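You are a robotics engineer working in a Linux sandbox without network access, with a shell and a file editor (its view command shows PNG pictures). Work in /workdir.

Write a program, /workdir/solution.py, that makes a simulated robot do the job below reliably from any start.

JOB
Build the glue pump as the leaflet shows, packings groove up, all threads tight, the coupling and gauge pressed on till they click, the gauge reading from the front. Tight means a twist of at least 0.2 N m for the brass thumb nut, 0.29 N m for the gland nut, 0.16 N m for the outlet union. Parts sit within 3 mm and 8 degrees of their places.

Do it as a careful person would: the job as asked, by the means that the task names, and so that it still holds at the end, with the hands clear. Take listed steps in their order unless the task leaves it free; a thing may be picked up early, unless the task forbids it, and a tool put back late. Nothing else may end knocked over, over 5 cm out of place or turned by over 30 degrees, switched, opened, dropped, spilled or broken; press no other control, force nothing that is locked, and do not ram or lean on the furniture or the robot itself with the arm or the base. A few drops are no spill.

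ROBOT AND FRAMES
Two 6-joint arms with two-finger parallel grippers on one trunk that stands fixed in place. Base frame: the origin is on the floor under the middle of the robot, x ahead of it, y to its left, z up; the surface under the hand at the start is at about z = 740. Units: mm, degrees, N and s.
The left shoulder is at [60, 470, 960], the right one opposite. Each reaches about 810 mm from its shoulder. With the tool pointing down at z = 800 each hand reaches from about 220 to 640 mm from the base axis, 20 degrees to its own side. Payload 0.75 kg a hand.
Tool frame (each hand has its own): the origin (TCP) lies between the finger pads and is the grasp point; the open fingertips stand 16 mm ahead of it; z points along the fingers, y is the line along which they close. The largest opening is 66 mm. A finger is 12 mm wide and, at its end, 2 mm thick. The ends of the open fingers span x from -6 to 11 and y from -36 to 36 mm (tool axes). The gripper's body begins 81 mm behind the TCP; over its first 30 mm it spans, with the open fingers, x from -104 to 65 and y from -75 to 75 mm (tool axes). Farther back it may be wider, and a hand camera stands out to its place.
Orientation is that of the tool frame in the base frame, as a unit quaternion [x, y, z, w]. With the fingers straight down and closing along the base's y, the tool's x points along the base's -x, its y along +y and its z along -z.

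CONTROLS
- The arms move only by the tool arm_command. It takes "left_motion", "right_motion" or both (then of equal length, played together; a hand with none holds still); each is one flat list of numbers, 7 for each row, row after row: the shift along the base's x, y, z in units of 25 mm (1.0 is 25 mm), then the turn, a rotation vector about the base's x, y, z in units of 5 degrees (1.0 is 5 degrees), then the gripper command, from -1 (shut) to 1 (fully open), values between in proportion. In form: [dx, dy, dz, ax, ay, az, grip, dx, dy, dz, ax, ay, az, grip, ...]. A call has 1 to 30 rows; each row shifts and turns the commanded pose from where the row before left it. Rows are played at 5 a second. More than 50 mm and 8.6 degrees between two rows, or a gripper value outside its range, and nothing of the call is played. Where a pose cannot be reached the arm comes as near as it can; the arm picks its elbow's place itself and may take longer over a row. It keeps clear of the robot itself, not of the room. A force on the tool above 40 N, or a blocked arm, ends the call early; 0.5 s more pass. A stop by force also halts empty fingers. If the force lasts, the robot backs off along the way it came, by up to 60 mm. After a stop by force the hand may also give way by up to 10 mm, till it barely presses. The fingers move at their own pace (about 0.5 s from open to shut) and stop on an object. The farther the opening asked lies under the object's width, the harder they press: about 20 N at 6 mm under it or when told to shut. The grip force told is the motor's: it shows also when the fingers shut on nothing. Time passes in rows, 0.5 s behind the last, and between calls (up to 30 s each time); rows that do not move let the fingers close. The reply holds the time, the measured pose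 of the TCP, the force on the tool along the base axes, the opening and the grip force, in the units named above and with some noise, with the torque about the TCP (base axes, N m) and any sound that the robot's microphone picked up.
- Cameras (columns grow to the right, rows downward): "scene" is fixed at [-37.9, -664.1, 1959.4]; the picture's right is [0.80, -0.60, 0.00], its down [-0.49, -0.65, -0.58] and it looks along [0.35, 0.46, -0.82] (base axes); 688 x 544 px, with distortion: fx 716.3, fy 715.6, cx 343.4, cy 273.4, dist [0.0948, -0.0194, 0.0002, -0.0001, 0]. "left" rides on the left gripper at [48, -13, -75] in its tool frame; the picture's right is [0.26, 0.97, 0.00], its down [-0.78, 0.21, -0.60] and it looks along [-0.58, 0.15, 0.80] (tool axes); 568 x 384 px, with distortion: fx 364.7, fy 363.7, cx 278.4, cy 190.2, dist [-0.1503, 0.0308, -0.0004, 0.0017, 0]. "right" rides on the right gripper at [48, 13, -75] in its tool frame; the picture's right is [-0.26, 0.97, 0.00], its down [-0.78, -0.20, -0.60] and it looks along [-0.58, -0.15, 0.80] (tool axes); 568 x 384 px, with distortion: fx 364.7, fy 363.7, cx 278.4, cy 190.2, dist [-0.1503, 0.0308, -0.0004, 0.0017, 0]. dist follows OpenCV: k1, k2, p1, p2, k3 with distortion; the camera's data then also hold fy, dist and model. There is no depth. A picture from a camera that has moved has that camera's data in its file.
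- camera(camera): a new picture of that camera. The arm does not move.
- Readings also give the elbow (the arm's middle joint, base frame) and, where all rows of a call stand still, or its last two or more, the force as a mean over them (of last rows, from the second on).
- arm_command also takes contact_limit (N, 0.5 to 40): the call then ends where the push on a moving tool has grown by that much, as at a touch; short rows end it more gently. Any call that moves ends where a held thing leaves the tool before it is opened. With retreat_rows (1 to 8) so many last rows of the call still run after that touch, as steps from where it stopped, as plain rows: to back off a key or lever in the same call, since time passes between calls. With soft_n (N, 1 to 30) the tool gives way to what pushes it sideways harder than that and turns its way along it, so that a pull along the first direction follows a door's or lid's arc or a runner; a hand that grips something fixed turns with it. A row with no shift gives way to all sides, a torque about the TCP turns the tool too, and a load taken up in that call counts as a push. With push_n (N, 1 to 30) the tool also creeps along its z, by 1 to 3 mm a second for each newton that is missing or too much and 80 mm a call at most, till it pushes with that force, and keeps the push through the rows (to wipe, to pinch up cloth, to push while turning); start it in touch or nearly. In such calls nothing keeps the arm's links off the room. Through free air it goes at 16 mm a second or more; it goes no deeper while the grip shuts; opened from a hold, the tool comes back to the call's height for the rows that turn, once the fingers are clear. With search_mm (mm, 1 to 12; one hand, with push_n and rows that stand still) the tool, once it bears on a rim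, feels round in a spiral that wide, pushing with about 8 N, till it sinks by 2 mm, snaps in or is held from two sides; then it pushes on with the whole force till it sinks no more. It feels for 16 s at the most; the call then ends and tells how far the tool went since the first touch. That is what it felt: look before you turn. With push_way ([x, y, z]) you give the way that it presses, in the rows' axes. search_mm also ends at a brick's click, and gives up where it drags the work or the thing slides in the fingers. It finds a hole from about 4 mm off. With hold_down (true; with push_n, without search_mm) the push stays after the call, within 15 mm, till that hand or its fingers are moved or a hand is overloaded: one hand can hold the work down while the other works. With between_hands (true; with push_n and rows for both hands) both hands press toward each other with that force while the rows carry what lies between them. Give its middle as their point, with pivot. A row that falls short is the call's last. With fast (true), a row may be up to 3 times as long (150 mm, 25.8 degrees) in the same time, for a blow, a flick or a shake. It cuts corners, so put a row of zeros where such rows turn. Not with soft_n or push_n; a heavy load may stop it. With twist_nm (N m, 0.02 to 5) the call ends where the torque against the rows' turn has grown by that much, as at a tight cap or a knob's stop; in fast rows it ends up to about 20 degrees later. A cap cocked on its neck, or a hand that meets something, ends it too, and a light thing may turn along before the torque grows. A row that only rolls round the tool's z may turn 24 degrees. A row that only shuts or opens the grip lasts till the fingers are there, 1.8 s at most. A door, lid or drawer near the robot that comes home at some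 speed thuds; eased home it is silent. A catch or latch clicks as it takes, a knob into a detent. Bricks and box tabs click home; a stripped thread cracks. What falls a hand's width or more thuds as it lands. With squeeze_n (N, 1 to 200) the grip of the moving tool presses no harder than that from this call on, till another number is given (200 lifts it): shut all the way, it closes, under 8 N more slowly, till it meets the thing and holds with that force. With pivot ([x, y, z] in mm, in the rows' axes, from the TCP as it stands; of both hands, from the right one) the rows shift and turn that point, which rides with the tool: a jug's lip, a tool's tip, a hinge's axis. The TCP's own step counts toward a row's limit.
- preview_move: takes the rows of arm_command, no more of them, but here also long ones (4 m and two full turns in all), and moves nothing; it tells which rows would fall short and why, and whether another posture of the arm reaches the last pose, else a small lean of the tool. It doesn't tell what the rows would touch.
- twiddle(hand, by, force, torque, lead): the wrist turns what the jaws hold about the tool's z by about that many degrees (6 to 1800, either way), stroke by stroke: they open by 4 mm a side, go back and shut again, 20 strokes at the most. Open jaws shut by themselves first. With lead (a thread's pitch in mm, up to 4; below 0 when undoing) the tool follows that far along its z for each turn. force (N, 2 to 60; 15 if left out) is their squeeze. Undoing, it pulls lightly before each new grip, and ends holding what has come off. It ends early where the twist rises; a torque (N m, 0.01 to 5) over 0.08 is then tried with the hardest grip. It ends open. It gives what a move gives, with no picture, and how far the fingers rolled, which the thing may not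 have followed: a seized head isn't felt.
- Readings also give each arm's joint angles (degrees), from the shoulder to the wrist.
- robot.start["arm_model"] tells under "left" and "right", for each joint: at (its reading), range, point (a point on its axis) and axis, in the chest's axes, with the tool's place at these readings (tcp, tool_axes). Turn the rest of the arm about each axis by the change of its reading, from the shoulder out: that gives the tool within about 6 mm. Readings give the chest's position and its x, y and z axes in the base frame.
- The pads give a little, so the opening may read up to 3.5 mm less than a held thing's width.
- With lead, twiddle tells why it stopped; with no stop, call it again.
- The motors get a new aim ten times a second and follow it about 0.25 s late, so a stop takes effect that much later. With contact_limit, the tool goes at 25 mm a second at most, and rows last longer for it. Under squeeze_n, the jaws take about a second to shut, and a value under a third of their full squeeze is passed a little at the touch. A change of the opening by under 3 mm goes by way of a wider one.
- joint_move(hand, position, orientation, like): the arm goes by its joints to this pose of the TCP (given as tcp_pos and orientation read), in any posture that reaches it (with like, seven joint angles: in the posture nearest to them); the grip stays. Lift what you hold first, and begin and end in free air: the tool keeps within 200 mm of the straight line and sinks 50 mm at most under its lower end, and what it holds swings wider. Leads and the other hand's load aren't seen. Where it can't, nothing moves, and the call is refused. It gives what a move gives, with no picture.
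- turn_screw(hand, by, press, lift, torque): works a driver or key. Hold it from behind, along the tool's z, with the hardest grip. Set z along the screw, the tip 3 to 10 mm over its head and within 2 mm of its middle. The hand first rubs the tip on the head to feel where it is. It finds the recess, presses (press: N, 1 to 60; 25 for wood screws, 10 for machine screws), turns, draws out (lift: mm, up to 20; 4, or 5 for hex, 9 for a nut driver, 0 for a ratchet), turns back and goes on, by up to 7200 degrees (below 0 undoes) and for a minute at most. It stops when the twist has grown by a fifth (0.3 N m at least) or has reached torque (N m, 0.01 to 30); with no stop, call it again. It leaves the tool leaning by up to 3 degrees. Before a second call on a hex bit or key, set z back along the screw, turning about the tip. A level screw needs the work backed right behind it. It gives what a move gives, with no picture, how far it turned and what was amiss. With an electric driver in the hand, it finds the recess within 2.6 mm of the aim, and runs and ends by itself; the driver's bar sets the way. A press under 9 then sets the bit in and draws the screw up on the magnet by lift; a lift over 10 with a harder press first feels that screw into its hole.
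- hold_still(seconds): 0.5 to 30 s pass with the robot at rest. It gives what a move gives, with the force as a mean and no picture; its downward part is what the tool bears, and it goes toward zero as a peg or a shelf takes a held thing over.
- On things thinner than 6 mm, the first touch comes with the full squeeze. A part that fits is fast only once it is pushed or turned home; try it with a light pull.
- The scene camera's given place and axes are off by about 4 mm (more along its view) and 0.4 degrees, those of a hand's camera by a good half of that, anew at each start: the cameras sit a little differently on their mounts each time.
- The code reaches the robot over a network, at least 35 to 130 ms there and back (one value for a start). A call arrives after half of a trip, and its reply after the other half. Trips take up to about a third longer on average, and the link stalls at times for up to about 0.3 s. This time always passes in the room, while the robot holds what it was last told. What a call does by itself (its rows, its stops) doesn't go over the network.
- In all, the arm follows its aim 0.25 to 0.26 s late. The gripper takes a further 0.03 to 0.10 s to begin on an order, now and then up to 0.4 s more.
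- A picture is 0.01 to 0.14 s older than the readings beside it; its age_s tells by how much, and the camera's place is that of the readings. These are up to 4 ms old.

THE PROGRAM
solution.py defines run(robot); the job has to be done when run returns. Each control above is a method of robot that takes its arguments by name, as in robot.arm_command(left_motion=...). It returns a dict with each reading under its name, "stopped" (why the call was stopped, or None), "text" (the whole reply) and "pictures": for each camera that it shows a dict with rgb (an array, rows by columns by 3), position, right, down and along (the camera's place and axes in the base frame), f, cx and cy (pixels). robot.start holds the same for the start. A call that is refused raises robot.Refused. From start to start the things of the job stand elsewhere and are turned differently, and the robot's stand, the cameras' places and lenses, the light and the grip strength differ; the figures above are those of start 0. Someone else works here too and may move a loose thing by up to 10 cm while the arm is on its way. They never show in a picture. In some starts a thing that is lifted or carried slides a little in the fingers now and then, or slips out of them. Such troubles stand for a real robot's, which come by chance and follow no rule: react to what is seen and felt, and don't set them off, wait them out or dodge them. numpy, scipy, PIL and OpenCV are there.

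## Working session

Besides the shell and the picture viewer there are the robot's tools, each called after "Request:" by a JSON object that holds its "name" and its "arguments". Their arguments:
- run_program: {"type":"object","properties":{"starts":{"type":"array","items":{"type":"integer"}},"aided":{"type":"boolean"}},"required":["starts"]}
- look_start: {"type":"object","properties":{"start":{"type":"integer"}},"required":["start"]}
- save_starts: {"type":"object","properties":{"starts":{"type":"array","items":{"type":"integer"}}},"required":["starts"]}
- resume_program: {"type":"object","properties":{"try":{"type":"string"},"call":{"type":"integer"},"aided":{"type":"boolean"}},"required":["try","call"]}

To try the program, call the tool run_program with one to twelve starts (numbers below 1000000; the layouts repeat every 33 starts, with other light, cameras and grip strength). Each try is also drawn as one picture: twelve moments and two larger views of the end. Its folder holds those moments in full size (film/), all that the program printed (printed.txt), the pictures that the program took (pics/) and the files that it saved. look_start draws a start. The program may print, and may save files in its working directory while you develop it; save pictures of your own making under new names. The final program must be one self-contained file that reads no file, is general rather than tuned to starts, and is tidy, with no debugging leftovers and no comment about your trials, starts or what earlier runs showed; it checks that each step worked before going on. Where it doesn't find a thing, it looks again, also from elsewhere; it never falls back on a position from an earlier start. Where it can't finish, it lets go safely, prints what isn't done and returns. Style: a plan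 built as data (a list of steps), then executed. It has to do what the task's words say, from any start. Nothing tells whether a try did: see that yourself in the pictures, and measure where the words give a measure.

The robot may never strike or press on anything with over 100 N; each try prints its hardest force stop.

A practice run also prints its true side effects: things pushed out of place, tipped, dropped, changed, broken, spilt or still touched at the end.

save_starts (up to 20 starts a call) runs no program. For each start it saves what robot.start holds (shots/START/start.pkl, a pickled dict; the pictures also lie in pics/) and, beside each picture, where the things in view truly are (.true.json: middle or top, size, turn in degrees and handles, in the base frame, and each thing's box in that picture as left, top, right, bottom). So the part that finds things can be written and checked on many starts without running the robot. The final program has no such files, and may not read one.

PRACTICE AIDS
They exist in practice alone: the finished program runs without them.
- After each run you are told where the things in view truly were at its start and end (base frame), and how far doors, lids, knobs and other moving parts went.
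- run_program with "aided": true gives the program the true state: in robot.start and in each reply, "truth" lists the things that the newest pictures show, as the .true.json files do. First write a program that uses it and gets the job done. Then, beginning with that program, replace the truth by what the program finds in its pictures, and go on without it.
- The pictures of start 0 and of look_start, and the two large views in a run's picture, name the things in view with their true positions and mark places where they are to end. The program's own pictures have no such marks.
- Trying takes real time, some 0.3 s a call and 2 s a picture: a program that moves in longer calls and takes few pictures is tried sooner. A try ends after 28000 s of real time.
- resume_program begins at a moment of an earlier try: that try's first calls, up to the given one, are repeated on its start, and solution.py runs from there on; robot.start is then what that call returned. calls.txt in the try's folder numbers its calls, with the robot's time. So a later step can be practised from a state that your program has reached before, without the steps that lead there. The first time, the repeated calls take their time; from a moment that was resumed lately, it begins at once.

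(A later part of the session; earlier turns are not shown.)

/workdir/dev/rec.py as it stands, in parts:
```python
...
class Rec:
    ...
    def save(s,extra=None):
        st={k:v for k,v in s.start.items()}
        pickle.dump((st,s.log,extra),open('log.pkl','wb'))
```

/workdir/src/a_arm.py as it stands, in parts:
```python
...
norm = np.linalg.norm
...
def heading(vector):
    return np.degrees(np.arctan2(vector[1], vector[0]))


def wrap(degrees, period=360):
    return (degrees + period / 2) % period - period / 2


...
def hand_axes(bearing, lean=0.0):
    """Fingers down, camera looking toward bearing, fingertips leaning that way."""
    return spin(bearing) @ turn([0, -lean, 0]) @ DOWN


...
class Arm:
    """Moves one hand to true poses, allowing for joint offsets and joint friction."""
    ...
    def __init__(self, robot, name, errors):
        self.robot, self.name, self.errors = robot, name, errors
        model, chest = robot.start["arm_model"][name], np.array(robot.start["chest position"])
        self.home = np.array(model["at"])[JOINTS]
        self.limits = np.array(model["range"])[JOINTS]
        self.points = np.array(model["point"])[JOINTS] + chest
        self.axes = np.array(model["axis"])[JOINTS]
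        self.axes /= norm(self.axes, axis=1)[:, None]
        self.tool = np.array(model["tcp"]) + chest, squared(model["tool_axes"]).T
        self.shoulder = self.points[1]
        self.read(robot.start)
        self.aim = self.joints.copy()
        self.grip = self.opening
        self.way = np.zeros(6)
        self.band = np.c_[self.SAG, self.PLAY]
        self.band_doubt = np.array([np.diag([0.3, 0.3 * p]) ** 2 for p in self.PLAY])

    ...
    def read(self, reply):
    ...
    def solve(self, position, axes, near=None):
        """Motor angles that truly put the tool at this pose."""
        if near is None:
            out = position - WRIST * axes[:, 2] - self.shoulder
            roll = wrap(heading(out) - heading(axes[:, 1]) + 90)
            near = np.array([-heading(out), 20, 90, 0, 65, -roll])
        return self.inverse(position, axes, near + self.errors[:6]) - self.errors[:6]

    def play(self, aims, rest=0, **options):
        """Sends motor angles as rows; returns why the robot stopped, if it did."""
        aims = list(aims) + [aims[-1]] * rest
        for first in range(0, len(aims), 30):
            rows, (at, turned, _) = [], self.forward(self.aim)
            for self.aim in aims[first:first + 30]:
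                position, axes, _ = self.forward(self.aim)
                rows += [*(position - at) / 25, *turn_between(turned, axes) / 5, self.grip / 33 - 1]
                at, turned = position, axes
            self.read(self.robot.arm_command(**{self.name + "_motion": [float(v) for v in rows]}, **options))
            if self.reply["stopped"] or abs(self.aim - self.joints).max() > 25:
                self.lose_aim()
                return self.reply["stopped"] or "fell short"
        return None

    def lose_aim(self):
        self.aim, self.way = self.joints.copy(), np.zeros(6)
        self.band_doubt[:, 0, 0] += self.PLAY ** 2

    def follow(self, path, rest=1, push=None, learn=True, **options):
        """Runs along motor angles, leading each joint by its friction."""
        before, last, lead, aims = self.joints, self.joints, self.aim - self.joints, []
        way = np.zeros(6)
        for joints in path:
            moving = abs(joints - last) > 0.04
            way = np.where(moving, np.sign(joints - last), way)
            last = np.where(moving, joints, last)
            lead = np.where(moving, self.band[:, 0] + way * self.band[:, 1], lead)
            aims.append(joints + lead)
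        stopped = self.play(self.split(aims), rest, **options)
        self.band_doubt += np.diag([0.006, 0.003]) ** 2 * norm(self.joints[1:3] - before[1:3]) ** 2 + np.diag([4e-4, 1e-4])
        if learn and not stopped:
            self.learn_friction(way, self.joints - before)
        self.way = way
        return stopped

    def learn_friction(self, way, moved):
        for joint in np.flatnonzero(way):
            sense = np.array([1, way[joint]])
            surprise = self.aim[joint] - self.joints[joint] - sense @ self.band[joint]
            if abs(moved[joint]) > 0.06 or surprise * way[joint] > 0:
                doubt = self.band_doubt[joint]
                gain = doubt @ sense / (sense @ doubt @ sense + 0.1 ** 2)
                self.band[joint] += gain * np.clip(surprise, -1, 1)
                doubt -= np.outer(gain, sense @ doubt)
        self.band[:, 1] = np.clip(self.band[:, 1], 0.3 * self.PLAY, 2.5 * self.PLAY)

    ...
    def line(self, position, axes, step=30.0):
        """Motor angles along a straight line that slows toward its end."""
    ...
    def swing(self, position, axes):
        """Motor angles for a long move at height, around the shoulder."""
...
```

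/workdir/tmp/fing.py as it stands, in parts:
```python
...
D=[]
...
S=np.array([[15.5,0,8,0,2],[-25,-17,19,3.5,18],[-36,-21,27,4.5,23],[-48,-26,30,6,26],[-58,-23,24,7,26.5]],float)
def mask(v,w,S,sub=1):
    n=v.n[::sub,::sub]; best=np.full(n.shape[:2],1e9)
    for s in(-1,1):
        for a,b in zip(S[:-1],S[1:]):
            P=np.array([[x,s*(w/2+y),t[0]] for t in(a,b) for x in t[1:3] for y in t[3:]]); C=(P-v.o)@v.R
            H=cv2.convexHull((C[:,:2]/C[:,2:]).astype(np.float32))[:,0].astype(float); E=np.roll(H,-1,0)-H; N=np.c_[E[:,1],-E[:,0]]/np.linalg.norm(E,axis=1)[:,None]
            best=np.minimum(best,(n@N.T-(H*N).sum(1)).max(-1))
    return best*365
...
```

View /workdir/tmp/a.jpg

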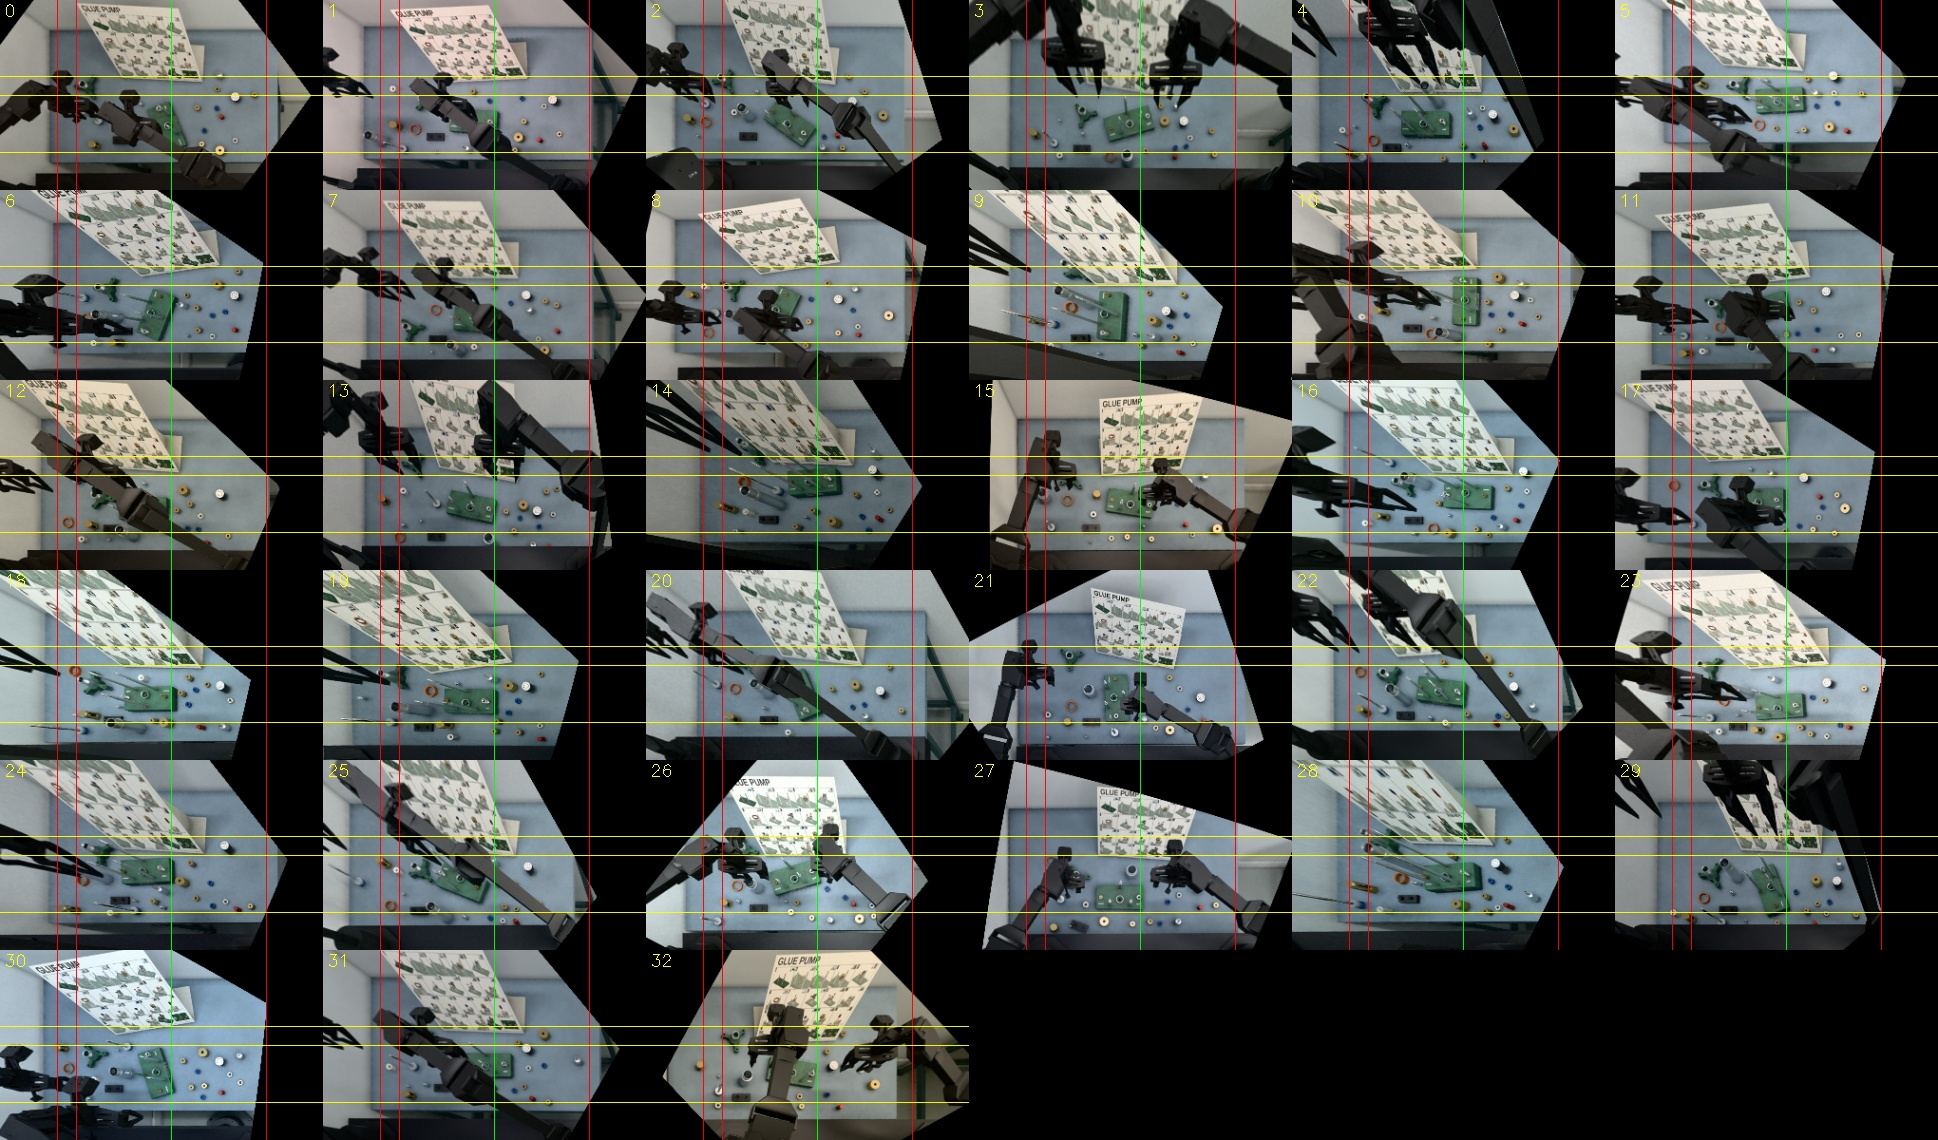

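```bash
cd /workdir; cat > tmp/cov.py <<'EOF'
import sys; sys.path[:0]=['dev','tmp','src']
from fing import *; from a_arm import hand_axes,heading,wrap
S[0]=[16,-.3,9.2,0,2]
v,w=D[0]; free=mask(v,66,S)>4; free[:6]=free[-6:]=False; free[:,:6]=free[:,-6:]=False
xs,ys=np.meshgrid(np.arange(210,741,10),np.arange(-100,741,10)); G=np.c_[xs.ravel(),ys.ravel(),np.full(xs.size,748)]
G=G[np.hypot(G[:,0]-60,G[:,1]-470)<770]
HP=np.array([[x,y,z] for x,y,z in[(-115,28,-120),(-115,-28,-120),(20,76,-90),(-20,76,-90),(20,-76,-90),(-20,-76,-90),(66,0,-80),(0,40,16),(0,-40,16),(0,0,-200)]])
def pose(x,y,z,b,lean): return np.array([x,y,z]),hand_axes(b,lean)
def cover(a):
    p,R=pose(*a); C=(((G-p)@R)-v.o)@v.R; ok=(C[:,2]>50)&(np.abs(C[:,0])<C[:,2])&(np.abs(C[:,1])<.7*C[:,2])
    uv=np.clip(v.px(C),0,[567,383]).astype(int); d=np.linalg.norm(C,axis=1)
    return (ok&free[uv[:,1],uv[:,0]])*np.clip((600-d)/200,0,1)
def valid(a):
    p,R=pose(*a); wr=p-200*R[:,2]-[60,470,960]; d=np.linalg.norm(wr); H=HP@R.T+p
    return 230<p[0]<530 and 90<p[1] and H[:,1].max()<545 and H[:,0].max()<640 and wr[1]<20 and 330<d<540 and 950<=a[2]<=1040 and -25<=a[4]<=15 and abs(wrap(a[3]-heading(wr)))<=110 and np.hypot(*wr[:2])>230
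rng=np.random.default_rng(1)
def val(c): return (1-np.exp(-1.2*c)).mean()
N=10; A=[]
while len(A)<N:
    a=np.array([rng.uniform(250,500),rng.uniform(100,450),1000,rng.uniform(-90,90),-10]).round(-1)
    if valid(a): A.append(a)
C=[cover(a) for a in A]
for it in range(14000):
    i=rng.integers(N); a=A[i]+(rng.normal(0,1,5)*[5,5,3,4,1]*rng.choice([.5,1,3])).round()*5
    if not valid(a): continue
    c=cover(a)
    if val(sum(C)-C[i]+c)>val(sum(C))-2e-4*rng.random()*(it<10000): A[i]=a;C[i]=c
print(); print(val(sum(C))); print(sorted([tuple(int(x) for x in a) for a in A],key=lambda a:a[3]))
im=np.zeros((600,1000,3),np.uint8)
for g,c in zip(G,sum(C)): cv2.rectangle(im,(int(750-g[1]),int(760-g[0])),(int(760-g[1]),int(770-g[0])),(0,min(255,int(c*70)),255 if c<.6 else 0),-1)
cv2.imwrite('tmp/a.jpg',im)
EOF
python3 tmp/cov.py | tail -2
python3 - <<'EOF'
import re
s=open('/workdir/src/a_arm.py').read()
s=s.replace("""            roll = wrap(heading(out) - heading(axes[:, 1]) + 90)
            near = np.array([-heading(out), 20, 90, 0, 65, -roll])""","""            roll = wrap(heading(axes[:, 1]) - 90 - heading(out))
            near = np.array([heading(out) * self.axes[0, 2], 20, 90, 0, 65, roll * np.sign(self.axes[5, 2])])""")
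s=s.replace("""        self.aim = self.joints.copy()
        self.grip""","""        self.aim = self.joints + self.SAG
        self.grip""")
s=s.replace("""        self.band = np.c_[self.SAG, self.PLAY]
""","""        self.play_now = self.PLAY.copy()
""")
s=s.replace("self.band[:, 0] + way * self.band[:, 1], lead)","self.SAG + way * self.play_now, lead)")
s=s.replace("self.aim[joint] - self.joints[joint] - sense @ self.band[joint]","self.aim[joint] - self.joints[joint] - self.SAG[joint] - way[joint] * self.play_now[joint]")
s=s.replace("""                self.band[joint] += gain * np.clip(surprise, -1, 1)
""","""                self.aim[joint] -= gain[0] * surprise
                self.play_now[joint] += gain[1] * np.clip(surprise, -1, 1)
""")
s=s.replace("self.band[:, 1] = np.clip(self.band[:, 1],","self.play_now = np.clip(self.play_now,")
s=s.replace("""            if self.reply["stopped"] or abs(self.aim - self.joints).max() > 25:""","""            if self.reply["stopped"] or "out of reach" in self.reply["text"]:""")
s=s.replace("self.band_doubt[:, 0, 0] += self.PLAY ** 2","self.band_doubt[:, 0, 0] += 1.0")
open('/workdir/src/a_arm.py','w').write(s)
EOF
```

```text
0.941466520753968
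[(425, 205, 1010, -110, -20), (275, 210, 1005, -75, -15), (460, 140, 990, -75, 15), (510, 490, 1000, -45, -15), (290, 390, 1025, -20, -20), (520, 310, 1005, -15, 15), (270, 100, 1000, -15, -15), (385, 460, 1000, 25, -10), (500, 400, 990, 70, -15), (325, 405, 955, 75, -10)]
```

View /workdir/tmp/a.jpg

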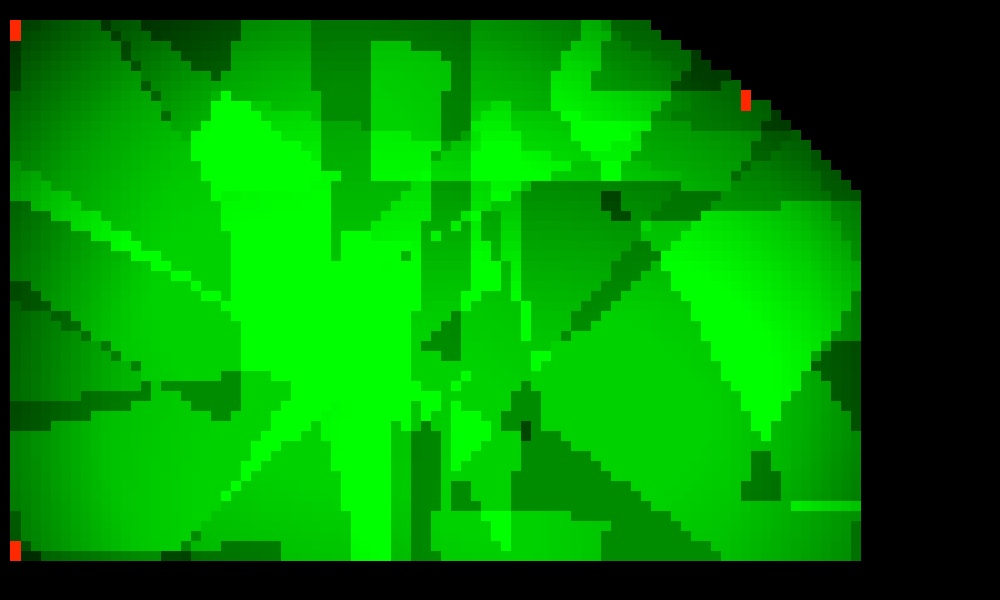

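```bash
cd /workdir; cat > solution.py <<'EOF'
import sys,time; sys.path[:0]=['/workdir/dev','/workdir/src']
from a_arm import *; from rec import Rec
SURVEY=[(460,140,990,-75,15),(425,205,1010,-110,-20),(275,210,1005,-75,-15),(270,110,1000,-15,-15),(290,390,1025,-20,-20),(325,405,955,75,-10),(500,400,990,70,-15),(385,460,1000,25,-10),(510,480,1000,-45,-15),(520,310,1005,-15,15)]
PARK=(310,420,1040,-15,0)
def run(robot):
    t0=time.time(); robot=Rec(robot); A={h:Arm(robot,h,np.zeros(12)) for h in('left','right')}; D=[]
    def go(a,path,tag,**kw):
        q0=a.joints.copy(); s=a.follow(path,**kw); D.append(dict(h=a.name,tag=tag,q0=q0,goal=path[-1],aim=a.aim.copy(),q=a.joints.copy(),way=a.way.copy(),play=a.play_now.copy(),n=len(robot.log)))
        if s: print(tag,s)
    def pose(a,x,y,z,b,lean):
        s=1 if a.name=='left' else -1
        return np.array([x,s*y,z],float),hand_axes(s*b,lean)
    go(A['right'],A['right'].swing(*pose(A['right'],*PARK)),'park')
    for h,a in A.items():
        for i,s in enumerate(SURVEY):
            go(a,a.swing(*pose(a,*s)),'swing',rest=2); robot.tag='survey'; robot.camera(camera=h); robot.tag=''
        if h=='right':
            rng=np.random.default_rng(1)
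            for r,z,lean in((330,900,0),(450,905,0),(540,900,0),(600,905,18)):
                p,R=pose(a,60+r*.866,470-r*.5,z+80,-30+rng.uniform(-30,30)*(lean==0),lean); go(a,a.swing(p,R),'swing')
                for dz in(-55,-20,-5,-3,25,-20,-3):
                    p=p+[0,0,dz]; go(a,a.line(p,R),f'dz{dz}')
                robot.tag='low'; robot.camera(camera=h); robot.tag=''
                p=p+[0,0,78]; go(a,a.line(p,R),'up')
        go(a,a.swing(*pose(a,*PARK)),'park')
    robot.camera(camera='scene')
    robot.save(D); print('real',round(time.time()-t0),len(robot.log))
EOF
```

```text
(no output)
```

Request:
{"name": "run_program", "arguments": {"starts": [3,5,9,14,16,19,25,26,28,32], "aided": true}}

```text
start 3: the program crashed; ended at 0 s after 1 calls; force stops 0; side effects: none; picture: runs/014_start3/film.png
truly, at the start (base frame, mm): pump foot middle [444.0, 59.0, 800.0], turned -73.0 degrees; ceramic valve seat middle [278.0, 416.0, 748.0], turned -147.0 degrees; large steel ball middle [392.0, 298.0, 749.0], turned 85.0 degrees; brass ball cage middle [385.0, 542.0, 757.0], turned 109.0 degrees; pump cylinder middle [253.0, 64.0, 778.0], turned 81.0 degrees; orange gasket middle [277.0, 156.0, 744.0], turned 37.0 degrees; pump piston middle [341.0, 446.0, 790.0], turned 174.0 degrees; top casting middle [500.0, 300.0, 761.0], turned -50.0 degrees; support ring middle [308.0, -29.0, 744.0], turned 67.0 degrees; blue packing middle [325.0, -185.0, 744.0], turned 15.0 degrees; white packing middle [377.0, -260.0, 744.0], turned -89.0 degrees; blue packing middle [332.0, -241.0, 744.0], turned -101.0 degrees; brass thumb nut middle [538.0, -106.0, 747.0], turned 95.0 degrees; brass thumb nut middle [409.0, -370.0, 747.0], turned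 103.0 degrees; brass thumb nut middle [288.0, -384.0, 747.0], turned 165.0 degrees; gland nut middle [455.0, -125.0, 751.0], turned 75.0 degrees
truly, at the end (base frame, mm): pump foot middle [444.0, 59.0, 800.0], turned -73.0 degrees; ceramic valve seat middle [278.0, 416.0, 748.0], turned -147.0 degrees; large steel ball middle [392.0, 298.0, 749.0], turned 85.0 degrees; brass ball cage middle [385.0, 542.0, 757.0], turned 109.0 degrees; pump cylinder middle [253.0, 64.0, 778.0], turned 81.0 degrees; orange gasket middle [277.0, 156.0, 744.0], turned 37.0 degrees; pump piston middle [341.0, 446.0, 790.0], turned 174.0 degrees; top casting middle [500.0, 300.0, 761.0], turned -50.0 degrees; support ring middle [308.0, -29.0, 744.0], turned 67.0 degrees; blue packing middle [325.0, -185.0, 744.0], turned 15.0 degrees; white packing middle [377.0, -260.0, 744.0], turned -89.0 degrees; blue packing middle [332.0, -241.0, 744.0], turned -101.0 degrees; brass thumb nut middle [538.0, -106.0, 747.0], turned 95.0 degrees; brass thumb nut middle [409.0, -370.0, 747.0], turned 103.0 degrees; brass thumb nut middle [288.0, -384.0, 747.0], turned 165.0 degrees; gland nut middle [455.0, -125.0, 751.0], turned 75.0 degrees
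Traceback (most recent call last):
  File "solution.py", line 13, in run
    go(A['right'],A['right'].swing(*pose(A['right'],*PARK)),'park')
    ~~^^^^^^^^^^^^^^^^^^^^^^^^^^^^^^^^^^^^^^^^^^^^^^^^^^^^^^^^^^^^^
  File "solution.py", line 8, in go
    q0=a.joints.copy(); s=a.follow(path,**kw); D.append(dict(h=a.name,tag=tag,q0=q0,goal=path[-1],aim=a.aim.copy(),q=a.joints.copy(),way=a.way.copy(),play=a.play_now.copy(),n=len(robot.log)))
                          ~~~~~~~~^^^^^^^^^^^
  File "/workdir/src/a_arm.py", line 153, in follow
    stopped = self.play(self.split(aims), rest, **options)
  File "/workdir/src/a_arm.py", line 133, in play
    self.read(self.robot.arm_command(**{self.name + "_motion": [float(v) for v in rows]}, **options))
              ~~~~~~~~~~~~~~~~~~~~~~^^^^^^^^^^^^^^^^^^^^^^^^^^^^^^^^^^^^^^^^^^^^^^^^^^^^^^^^^^^^^^^^
  File "/workdir/dev/rec.py", line 9, in g
    t=time.time(); r=f(**kw); s.t+=time.time()-t
                     ~^^^^^^
Refused: 1.003030303030303 is not a number from -1 to 1

start 5: the program ran to its end; ended at 119 s after 84 calls; force stops 0; side effects: none; picture: runs/014_start5/film.png
truly, at the start (base frame, mm): pump foot middle [564.0, 12.0, 800.0], turned -87.0 degrees; large steel ball middle [667.0, 86.0, 749.0], turned 57.0 degrees; brass ball cage middle [646.0, 414.0, 757.0], turned -163.0 degrees; pump cylinder middle [476.0, 552.0, 778.0], turned 73.0 degrees; orange gasket middle [439.0, 130.0, 744.0], turned 111.0 degrees; pump piston middle [446.0, 342.0, 790.0], turned 94.0 degrees; top casting middle [631.0, 234.0, 761.0], turned -3.0 degrees; support ring middle [422.0, 43.0, 744.0], turned 162.0 degrees; blue packing middle [537.0, -171.0, 744.0], turned -120.0 degrees; white packing middle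 [604.0, -263.0, 744.0], turned -8.0 degrees; blue packing middle [554.0, -278.0, 744.0], turned -63.0 degrees; small steel ball middle [403.0, -67.0, 747.0], turned -18.0 degrees; brass thumb nut middle [675.0, -128.0, 747.0], turned -173.0 degrees; brass thumb nut middle [411.0, -110.0, 747.0], turned 88.0 degrees; brass thumb nut middle [598.0, -410.0, 747.0], turned -157.0 degrees; gland nut middle [424.0, -246.0, 751.0], turned 134.0 degrees
truly, at the end (base frame, mm): pump foot middle [564.0, 12.0, 800.0], turned -87.0 degrees; ceramic valve seat middle [534.0, 442.0, 748.0], turned -101.0 degrees; brass ball cage middle [646.0, 414.0, 757.0], turned -163.0 degrees; pump cylinder middle [476.0, 552.0, 778.0], turned 73.0 degrees; pump piston middle [446.0, 342.0, 790.0], turned 94.0 degrees; top casting middle [631.0, 234.0, 761.0], turned -3.0 degrees; support ring middle [422.0, 43.0, 744.0], turned 162.0 degrees; white packing middle [604.0, -263.0, 744.0], turned -8.0 degrees; blue packing middle [554.0, -278.0, 744.0], turned -63.0 degrees; brass thumb nut middle [675.0, -128.0, 747.0], turned -173.0 degrees; brass thumb nut middle [411.0, -110.0, 747.0], turned 88.0 degrees; brass thumb nut middle [598.0, -410.0, 747.0], turned -157.0 degrees; gland nut middle [424.0, -246.0, 751.0], turned 134.0 degrees; red rod coupling middle [405.0, -334.0, 753.0], turned 56.0 degrees; outlet union middle [597.0, -179.0, 762.0], turned 24.0 degrees; pressure gauge middle [680.0, -275.0, 755.0], turned 51.0 degrees
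real 148 84

start 9: the program ran to its end; ended at 118 s after 84 calls; force stops 0; side effects: none; picture: runs/014_start9/film.png
truly, at the start (base frame, mm): pump foot middle [428.0, 126.0, 800.0], turned 176.0 degrees; ceramic valve seat middle [273.0, 434.0, 748.0], turned 96.0 degrees; large steel ball middle [334.0, 11.0, 749.0], turned 95.0 degrees; brass ball cage middle [402.0, 512.0, 757.0], turned -155.0 degrees; pump cylinder middle [495.0, 255.0, 778.0], turned 102.0 degrees; orange gasket middle [479.0, 354.0, 744.0], turned 98.0 degrees; pump piston middle [388.0, 434.0, 790.0], turned 106.0 degrees; top casting middle [655.0, 318.0, 761.0], turned 22.0 degrees; support ring middle [554.0, -54.0, 744.0], turned 27.0 degrees; blue packing middle [382.0, -161.0, 744.0], turned -95.0 degrees; white packing middle [291.0, -284.0, 744.0], turned -106.0 degrees; blue packing middle [439.0, -248.0, 744.0], turned -90.0 degrees; small steel ball middle [236.0, 202.0, 747.0], turned -135.0 degrees; brass thumb nut middle [319.0, -196.0, 747.0], turned 124.0 degrees; brass thumb nut middle [541.0, -239.0, 747.0], turned -95.0 degrees; brass thumb nut middle [278.0, -20.0, 747.0], turned -23.0 degrees
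truly, at the end (base frame, mm): pump foot middle [428.0, 126.0, 800.0], turned 176.0 degrees; ceramic valve seat middle [273.0, 434.0, 748.0], turned 96.0 degrees; large steel ball middle [334.0, 11.0, 749.0], turned 95.0 degrees; brass ball cage middle [402.0, 512.0, 757.0], turned -155.0 degrees; pump cylinder middle [495.0, 255.0, 778.0], turned 102.0 degrees; orange gasket middle [479.0, 354.0, 744.0], turned 98.0 degrees; pump piston middle [388.0, 434.0, 790.0], turned 106.0 degrees; top casting middle [655.0, 318.0, 761.0], turned 22.0 degrees; support ring middle [554.0, -54.0, 744.0], turned 27.0 degrees; blue packing middle [382.0, -161.0, 744.0], turned -95.0 degrees; white packing middle [291.0, -284.0, 744.0], turned -106.0 degrees; blue packing middle [439.0, -248.0, 744.0], turned -90.0 degrees; small steel ball middle [236.0, 202.0, 747.0], turned -135.0 degrees; brass thumb nut middle [319.0, -196.0, 747.0], turned 124.0 degrees; brass thumb nut middle [541.0, -239.0, 747.0], turned -95.0 degrees; brass thumb nut middle [278.0, -20.0, 747.0], turned -23.0 degrees
real 144 84

start 14: the program ran to its end; ended at 126 s after 84 calls; force stops 0; side effects: none; picture: runs/014_start14/film.png
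truly, at the start (base frame, mm): pump foot middle [552.0, 1.0, 800.0], turned -85.0 degrees; ceramic valve seat middle [400.0, 349.0, 748.0], turned 73.0 degrees; large steel ball middle [305.0, 405.0, 749.0], turned 28.0 degrees; brass ball cage middle [420.0, 442.0, 757.0], turned -90.0 degrees; pump cylinder middle [445.0, 193.0, 778.0], turned -87.0 degrees; orange gasket middle [563.0, 386.0, 744.0], turned -30.0 degrees; pump piston middle [510.0, 191.0, 790.0], turned -91.0 degrees; top casting middle [721.0, 322.0, 761.0], turned -13.0 degrees; support ring middle [414.0, -381.0, 744.0], turned -180.0 degrees; blue packing middle [381.0, -237.0, 744.0], turned -104.0 degrees; white packing middle [505.0, -317.0, 744.0], turned 13.0 degrees; blue packing middle [309.0, -272.0, 744.0], turned -108.0 degrees; small steel ball middle [375.0, 51.0, 747.0], turned -54.0 degrees; brass thumb nut middle [324.0, 95.0, 747.0], turned -179.0 degrees; brass thumb nut middle [407.0, 6.0, 747.0], turned -153.0 degrees; brass thumb nut middle [490.0, -211.0, 747.0], turned 98.0 degrees
truly, at the end (base frame, mm): pump foot middle [552.0, 1.0, 800.0], turned -85.0 degrees; ceramic valve seat middle [400.0, 349.0, 748.0], turned 73.0 degrees; large steel ball middle [305.0, 405.0, 749.0], turned 28.0 degrees; brass ball cage middle [420.0, 442.0, 757.0], turned -90.0 degrees; pump cylinder middle [445.0, 193.0, 778.0], turned -87.0 degrees; orange gasket middle [563.0, 386.0, 744.0], turned -30.0 degrees; pump piston middle [510.0, 191.0, 790.0], turned -91.0 degrees; top casting middle [721.0, 322.0, 761.0], turned -13.0 degrees; support ring middle [414.0, -381.0, 744.0], turned -180.0 degrees; blue packing middle [381.0, -237.0, 744.0], turned -104.0 degrees; white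 packing middle [505.0, -317.0, 744.0], turned 13.0 degrees; blue packing middle [309.0, -272.0, 744.0], turned -108.0 degrees; small steel ball middle [375.0, 51.0, 747.0], turned -54.0 degrees; brass thumb nut middle [324.0, 95.0, 747.0], turned -179.0 degrees; brass thumb nut middle [407.0, 6.0, 747.0], turned -153.0 degrees; brass thumb nut middle [490.0, -211.0, 747.0], turned 98.0 degrees
real 153 84

start 16: the program ran to its end; ended at 119 s after 84 calls; force stops 0; side effects: none; picture: runs/014_start16/film.png
truly, at the start (base frame, mm): pump foot middle [488.0, -41.0, 800.0], turned 88.0 degrees; ceramic valve seat middle [351.0, 490.0, 748.0], turned 32.0 degrees; large steel ball middle [297.0, 246.0, 749.0], turned -77.0 degrees; brass ball cage middle [384.0, 401.0, 757.0], turned -16.0 degrees; pump cylinder middle [553.0, 190.0, 778.0], turned -71.0 degrees; orange gasket middle [323.0, 151.0, 744.0], turned -15.0 degrees; pump piston middle [667.0, 370.0, 790.0], turned 87.0 degrees; top casting middle [556.0, 301.0, 761.0], turned -6.0 degrees; support ring middle [290.0, -139.0, 744.0], turned 52.0 degrees; blue packing middle [382.0, -164.0, 744.0], turned -77.0 degrees; white packing middle [518.0, -340.0, 744.0], turned 76.0 degrees; blue packing middle [445.0, -308.0, 744.0], turned -117.0 degrees; small steel ball middle [392.0, 65.0, 747.0], turned 152.0 degrees; brass thumb nut middle [532.0, -240.0, 747.0], turned 141.0 degrees; brass thumb nut middle [320.0, -82.0, 747.0], turned 136.0 degrees; brass thumb nut middle [455.0, 118.0, 747.0], turned 161.0 degrees
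truly, at the end (base frame, mm): pump foot middle [488.0, -41.0, 800.0], turned 88.0 degrees; ceramic valve seat middle [351.0, 490.0, 748.0], turned 32.0 degrees; large steel ball middle [297.0, 246.0, 749.0], turned -77.0 degrees; brass ball cage middle [384.0, 401.0, 757.0], turned -16.0 degrees; pump cylinder middle [553.0, 190.0, 778.0], turned -71.0 degrees; orange gasket middle [323.0, 151.0, 744.0], turned -15.0 degrees; pump piston middle [667.0, 370.0, 790.0], turned 87.0 degrees; top casting middle [556.0, 301.0, 761.0], turned -6.0 degrees; support ring middle [290.0, -139.0, 744.0], turned 52.0 degrees; blue packing middle [382.0, -164.0, 744.0], turned -77.0 degrees; white packing middle [518.0, -340.0, 744.0], turned 76.0 degrees; blue packing middle [445.0, -308.0, 744.0], turned -117.0 degrees; small steel ball middle [392.0, 65.0, 747.0], turned 152.0 degrees; brass thumb nut middle [532.0, -240.0, 747.0], turned 141.0 degrees; brass thumb nut middle [320.0, -82.0, 747.0], turned 136.0 degrees; gland nut middle [299.0, 58.0, 751.0], turned 14.0 degrees
real 147 84

start 19: the program ran to its end; ended at 121 s after 84 calls; force stops 0; side effects: none; picture: runs/014_start19/film.png
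truly, at the start (base frame, mm): pump foot middle [397.0, 100.0, 800.0], turned -91.0 degrees; ceramic valve seat middle [217.0, 198.0, 748.0], turned -48.0 degrees; large steel ball middle [413.0, 657.0, 749.0], turned -103.0 degrees; brass ball cage middle [277.0, 220.0, 757.0], turned 3.0 degrees; pump cylinder middle [348.0, 336.0, 778.0], turned -75.0 degrees; orange gasket middle [452.0, 314.0, 744.0], turned 13.0 degrees; pump piston middle [291.0, 506.0, 790.0], turned 47.0 degrees; top casting middle [507.0, 471.0, 761.0], turned 124.0 degrees; support ring middle [539.0, -250.0, 744.0], turned -77.0 degrees; blue packing middle [403.0, -132.0, 744.0], turned -72.0 degrees; white packing middle [277.0, -245.0, 744.0], turned -116.0 degrees; blue packing middle [341.0, -83.0, 744.0], turned -111.0 degrees; small steel ball middle [490.0, 175.0, 747.0], turned 104.0 degrees; brass thumb nut middle [247.0, -18.0, 747.0], turned -84.0 degrees; brass thumb nut middle [241.0, -141.0, 747.0], turned 16.0 degrees; brass thumb nut middle [297.0, -32.0, 747.0], turned 164.0 degrees
truly, at the end (base frame, mm): pump foot middle [397.0, 100.0, 800.0], turned -91.0 degrees; ceramic valve seat middle [217.0, 198.0, 748.0], turned -48.0 degrees; large steel ball middle [413.0, 657.0, 749.0], turned -103.0 degrees; brass ball cage middle [277.0, 220.0, 757.0], turned 3.0 degrees; pump cylinder middle [348.0, 336.0, 778.0], turned -75.0 degrees; orange gasket middle [452.0, 314.0, 744.0], turned 13.0 degrees; pump piston middle [291.0, 506.0, 790.0], turned 47.0 degrees; top casting middle [507.0, 471.0, 761.0], turned 124.0 degrees; support ring middle [539.0, -250.0, 744.0], turned -77.0 degrees; blue packing middle [403.0, -132.0, 744.0], turned -72.0 degrees; white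 packing middle [277.0, -245.0, 744.0], turned -116.0 degrees; blue packing middle [341.0, -83.0, 744.0], turned -111.0 degrees; brass thumb nut middle [247.0, -18.0, 747.0], turned -84.0 degrees; brass thumb nut middle [241.0, -141.0, 747.0], turned 16.0 degrees; brass thumb nut middle [297.0, -32.0, 747.0], turned 164.0 degrees; gland nut middle [472.0, -102.0, 751.0], turned -66.0 degrees
real 157 84

start 25: the program ran to its end; ended at 121 s after 84 calls; force stops 0; side effects: none; picture: runs/014_start25/film.png
truly, at the start (base frame, mm): pump foot middle [454.0, 168.0, 800.0], turned 68.0 degrees; ceramic valve seat middle [523.0, 511.0, 748.0], turned -47.0 degrees; large steel ball middle [280.0, 157.0, 749.0], turned 164.0 degrees; brass ball cage middle [562.0, 575.0, 757.0], turned -156.0 degrees; pump cylinder middle [283.0, 252.0, 778.0], turned 96.0 degrees; orange gasket middle [344.0, 559.0, 744.0], turned -29.0 degrees; pump piston middle [466.0, 710.0, 790.0], turned 131.0 degrees; top casting middle [513.0, 393.0, 761.0], turned 14.0 degrees; support ring middle [323.0, -111.0, 744.0], turned 155.0 degrees; blue packing middle [277.0, 27.0, 744.0], turned 84.0 degrees; white packing middle [261.0, -40.0, 744.0], turned -69.0 degrees; blue packing middle [389.0, -111.0, 744.0], turned -118.0 degrees; small steel ball middle [404.0, 484.0, 747.0], turned -86.0 degrees; brass thumb nut middle [456.0, -105.0, 747.0], turned -75.0 degrees; brass thumb nut middle [331.0, -55.0, 747.0], turned 12.0 degrees; brass thumb nut middle [352.0, -235.0, 747.0], turned -23.0 degrees
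truly, at the end (base frame, mm): pump foot middle [454.0, 168.0, 800.0], turned 68.0 degrees; ceramic valve seat middle [523.0, 511.0, 748.0], turned -47.0 degrees; large steel ball middle [280.0, 157.0, 749.0], turned 164.0 degrees; brass ball cage middle [562.0, 575.0, 757.0], turned -156.0 degrees; pump cylinder middle [283.0, 252.0, 778.0], turned 96.0 degrees; orange gasket middle [344.0, 559.0, 744.0], turned -29.0 degrees; pump piston middle [466.0, 710.0, 790.0], turned 131.0 degrees; top casting middle [513.0, 393.0, 761.0], turned 14.0 degrees; support ring middle [323.0, -111.0, 744.0], turned 155.0 degrees; blue packing middle [277.0, 27.0, 744.0], turned 84.0 degrees; white packing middle [261.0, -40.0, 744.0], turned -69.0 degrees; blue packing middle [389.0, -111.0, 744.0], turned -118.0 degrees; small steel ball middle [404.0, 484.0, 747.0], turned -86.0 degrees; brass thumb nut middle [331.0, -55.0, 747.0], turned 12.0 degrees; brass thumb nut middle [352.0, -235.0, 747.0], turned -23.0 degrees; red rod coupling middle [251.0, -116.0, 753.0], turned -51.0 degrees
real 145 84

start 26: the program ran to its end; ended at 118 s after 84 calls; force stops 0; side effects: none; picture: runs/014_start26/film.png
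truly, at the start (base frame, mm): pump foot middle [474.0, 110.0, 800.0], turned -74.0 degrees; ceramic valve seat middle [295.0, 131.0, 748.0], turned 2.0 degrees; large steel ball middle [352.0, 405.0, 749.0], turned 161.0 degrees; brass ball cage middle [341.0, 463.0, 757.0], turned -115.0 degrees; pump cylinder middle [421.0, 301.0, 778.0], turned -90.0 degrees; orange gasket middle [435.0, 416.0, 744.0], turned -19.0 degrees; pump piston middle [249.0, 509.0, 790.0], turned 168.0 degrees; top casting middle [610.0, 377.0, 761.0], turned 47.0 degrees; support ring middle [469.0, -262.0, 744.0], turned -57.0 degrees; blue packing middle [417.0, -55.0, 744.0], turned -10.0 degrees; white packing middle [330.0, -287.0, 744.0], turned -32.0 degrees; blue packing middle [372.0, -149.0, 744.0], turned -107.0 degrees; small steel ball middle [353.0, 159.0, 747.0], turned -178.0 degrees; brass thumb nut middle [273.0, -297.0, 747.0], turned -41.0 degrees; brass thumb nut middle [345.0, 102.0, 747.0], turned 177.0 degrees; brass thumb nut middle [265.0, 23.0, 747.0], turned 88.0 degrees
truly, at the end (base frame, mm): pump foot middle [474.0, 110.0, 800.0], turned -74.0 degrees; ceramic valve seat middle [295.0, 131.0, 748.0], turned 2.0 degrees; large steel ball middle [352.0, 405.0, 749.0], turned 161.0 degrees; brass ball cage middle [341.0, 463.0, 757.0], turned -115.0 degrees; pump cylinder middle [421.0, 301.0, 778.0], turned -90.0 degrees; orange gasket middle [435.0, 416.0, 744.0], turned -19.0 degrees; pump piston middle [249.0, 509.0, 790.0], turned 168.0 degrees; top casting middle [610.0, 377.0, 761.0], turned 47.0 degrees; support ring middle [469.0, -262.0, 744.0], turned -57.0 degrees; blue packing middle [417.0, -55.0, 744.0], turned -10.0 degrees; white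 packing middle [330.0, -287.0, 744.0], turned -32.0 degrees; blue packing middle [372.0, -149.0, 744.0], turned -107.0 degrees; small steel ball middle [353.0, 159.0, 747.0], turned -178.0 degrees; brass thumb nut middle [273.0, -297.0, 747.0], turned -41.0 degrees; brass thumb nut middle [345.0, 102.0, 747.0], turned 177.0 degrees; brass thumb nut middle [265.0, 23.0, 747.0], turned 88.0 degrees
real 155 84

start 28: the program ran to its end; ended at 125 s after 84 calls; force stops 0; side effects: none; picture: runs/014_start28/film.png
truly, at the start (base frame, mm): pump foot middle [468.0, 16.0, 800.0], turned -86.0 degrees; ceramic valve seat middle [307.0, 364.0, 748.0], turned -44.0 degrees; large steel ball middle [442.0, 202.0, 749.0], turned 113.0 degrees; brass ball cage middle [416.0, 441.0, 757.0], turned -77.0 degrees; pump cylinder middle [520.0, 202.0, 778.0], turned -47.0 degrees; orange gasket middle [472.0, 293.0, 744.0], turned -61.0 degrees; pump piston middle [336.0, 494.0, 790.0], turned 50.0 degrees; top casting middle [642.0, 357.0, 761.0], turned 5.0 degrees; support ring middle [665.0, -246.0, 744.0], turned -45.0 degrees; blue packing middle [456.0, -163.0, 744.0], turned -98.0 degrees; white packing middle [319.0, -200.0, 744.0], turned -122.0 degrees; blue packing middle [426.0, -249.0, 744.0], turned -98.0 degrees; small steel ball middle [541.0, 376.0, 747.0], turned 7.0 degrees; brass thumb nut middle [298.0, -149.0, 747.0], turned 171.0 degrees; brass thumb nut middle [579.0, 23.0, 747.0], turned 14.0 degrees; brass thumb nut middle [374.0, -144.0, 747.0], turned 135.0 degrees
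truly, at the end (base frame, mm): pump foot middle [468.0, 16.0, 800.0], turned -86.0 degrees; ceramic valve seat middle [307.0, 364.0, 748.0], turned -44.0 degrees; large steel ball middle [442.0, 202.0, 749.0], turned 113.0 degrees; brass ball cage middle [416.0, 441.0, 757.0], turned -77.0 degrees; pump cylinder middle [520.0, 202.0, 778.0], turned -47.0 degrees; orange gasket middle [472.0, 293.0, 744.0], turned -61.0 degrees; pump piston middle [336.0, 494.0, 790.0], turned 50.0 degrees; top casting middle [642.0, 357.0, 761.0], turned 5.0 degrees; support ring middle [665.0, -246.0, 744.0], turned -45.0 degrees; blue packing middle [456.0, -163.0, 744.0], turned -98.0 degrees; white packing middle [319.0, -200.0, 744.0], turned -122.0 degrees; blue packing middle [426.0, -249.0, 744.0], turned -98.0 degrees; brass thumb nut middle [298.0, -149.0, 747.0], turned 171.0 degrees; brass thumb nut middle [579.0, 23.0, 747.0], turned 14.0 degrees; brass thumb nut middle [374.0, -144.0, 747.0], turned 135.0 degrees; gland nut middle [330.0, -23.0, 751.0], turned 37.0 degrees
real 162 84

start 32: the program ran to its end; ended at 122 s after 84 calls; force stops 0; side effects: none; picture: runs/014_start32/film.png
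truly, at the start (base frame, mm): pump foot middle [444.0, 149.0, 800.0], turned -100.0 degrees; ceramic valve seat middle [273.0, 529.0, 748.0], turned -12.0 degrees; brass ball cage middle [475.0, 622.0, 757.0], turned -111.0 degrees; pump cylinder middle [400.0, 393.0, 778.0], turned -122.0 degrees; pump piston middle [346.0, 525.0, 790.0], turned -78.0 degrees; top casting middle [622.0, 457.0, 761.0], turned -19.0 degrees; support ring middle [321.0, 103.0, 744.0], turned -128.0 degrees; blue packing middle [329.0, -42.0, 744.0], turned -85.0 degrees; white packing middle [456.0, -216.0, 744.0], turned -115.0 degrees; blue packing middle [476.0, -125.0, 744.0], turned -127.0 degrees; small steel ball middle [425.0, 524.0, 747.0], turned -124.0 degrees; brass thumb nut middle [642.0, -120.0, 747.0], turned 86.0 degrees; brass thumb nut middle [551.0, -37.0, 747.0], turned -67.0 degrees; brass thumb nut middle [267.0, 97.0, 747.0], turned -128.0 degrees; gland nut middle [376.0, -275.0, 751.0], turned 1.0 degrees; red rod coupling middle [261.0, -101.0, 753.0], turned -92.0 degrees
truly, at the end (base frame, mm): pump foot middle [444.0, 149.0, 800.0], turned -100.0 degrees; ceramic valve seat middle [273.0, 529.0, 748.0], turned -12.0 degrees; brass ball cage middle [475.0, 622.0, 757.0], turned -111.0 degrees; pump cylinder middle [400.0, 393.0, 778.0], turned -122.0 degrees; orange gasket middle [300.0, 196.0, 744.0], turned 91.0 degrees; pump piston middle [346.0, 525.0, 790.0], turned -78.0 degrees; top casting middle [622.0, 457.0, 761.0], turned -19.0 degrees; support ring middle [321.0, 103.0, 744.0], turned -128.0 degrees; blue packing middle [329.0, -42.0, 744.0], turned -85.0 degrees; white packing middle [456.0, -216.0, 744.0], turned -115.0 degrees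; blue packing middle [476.0, -125.0, 744.0], turned -127.0 degrees; small steel ball middle [425.0, 524.0, 747.0], turned -124.0 degrees; brass thumb nut middle [642.0, -120.0, 747.0], turned 86.0 degrees; brass thumb nut middle [551.0, -37.0, 747.0], turned -67.0 degrees; brass thumb nut middle [267.0, 97.0, 747.0], turned -128.0 degrees; gland nut middle [376.0, -275.0, 751.0], turned 1.0 degrees
real 160 84
```

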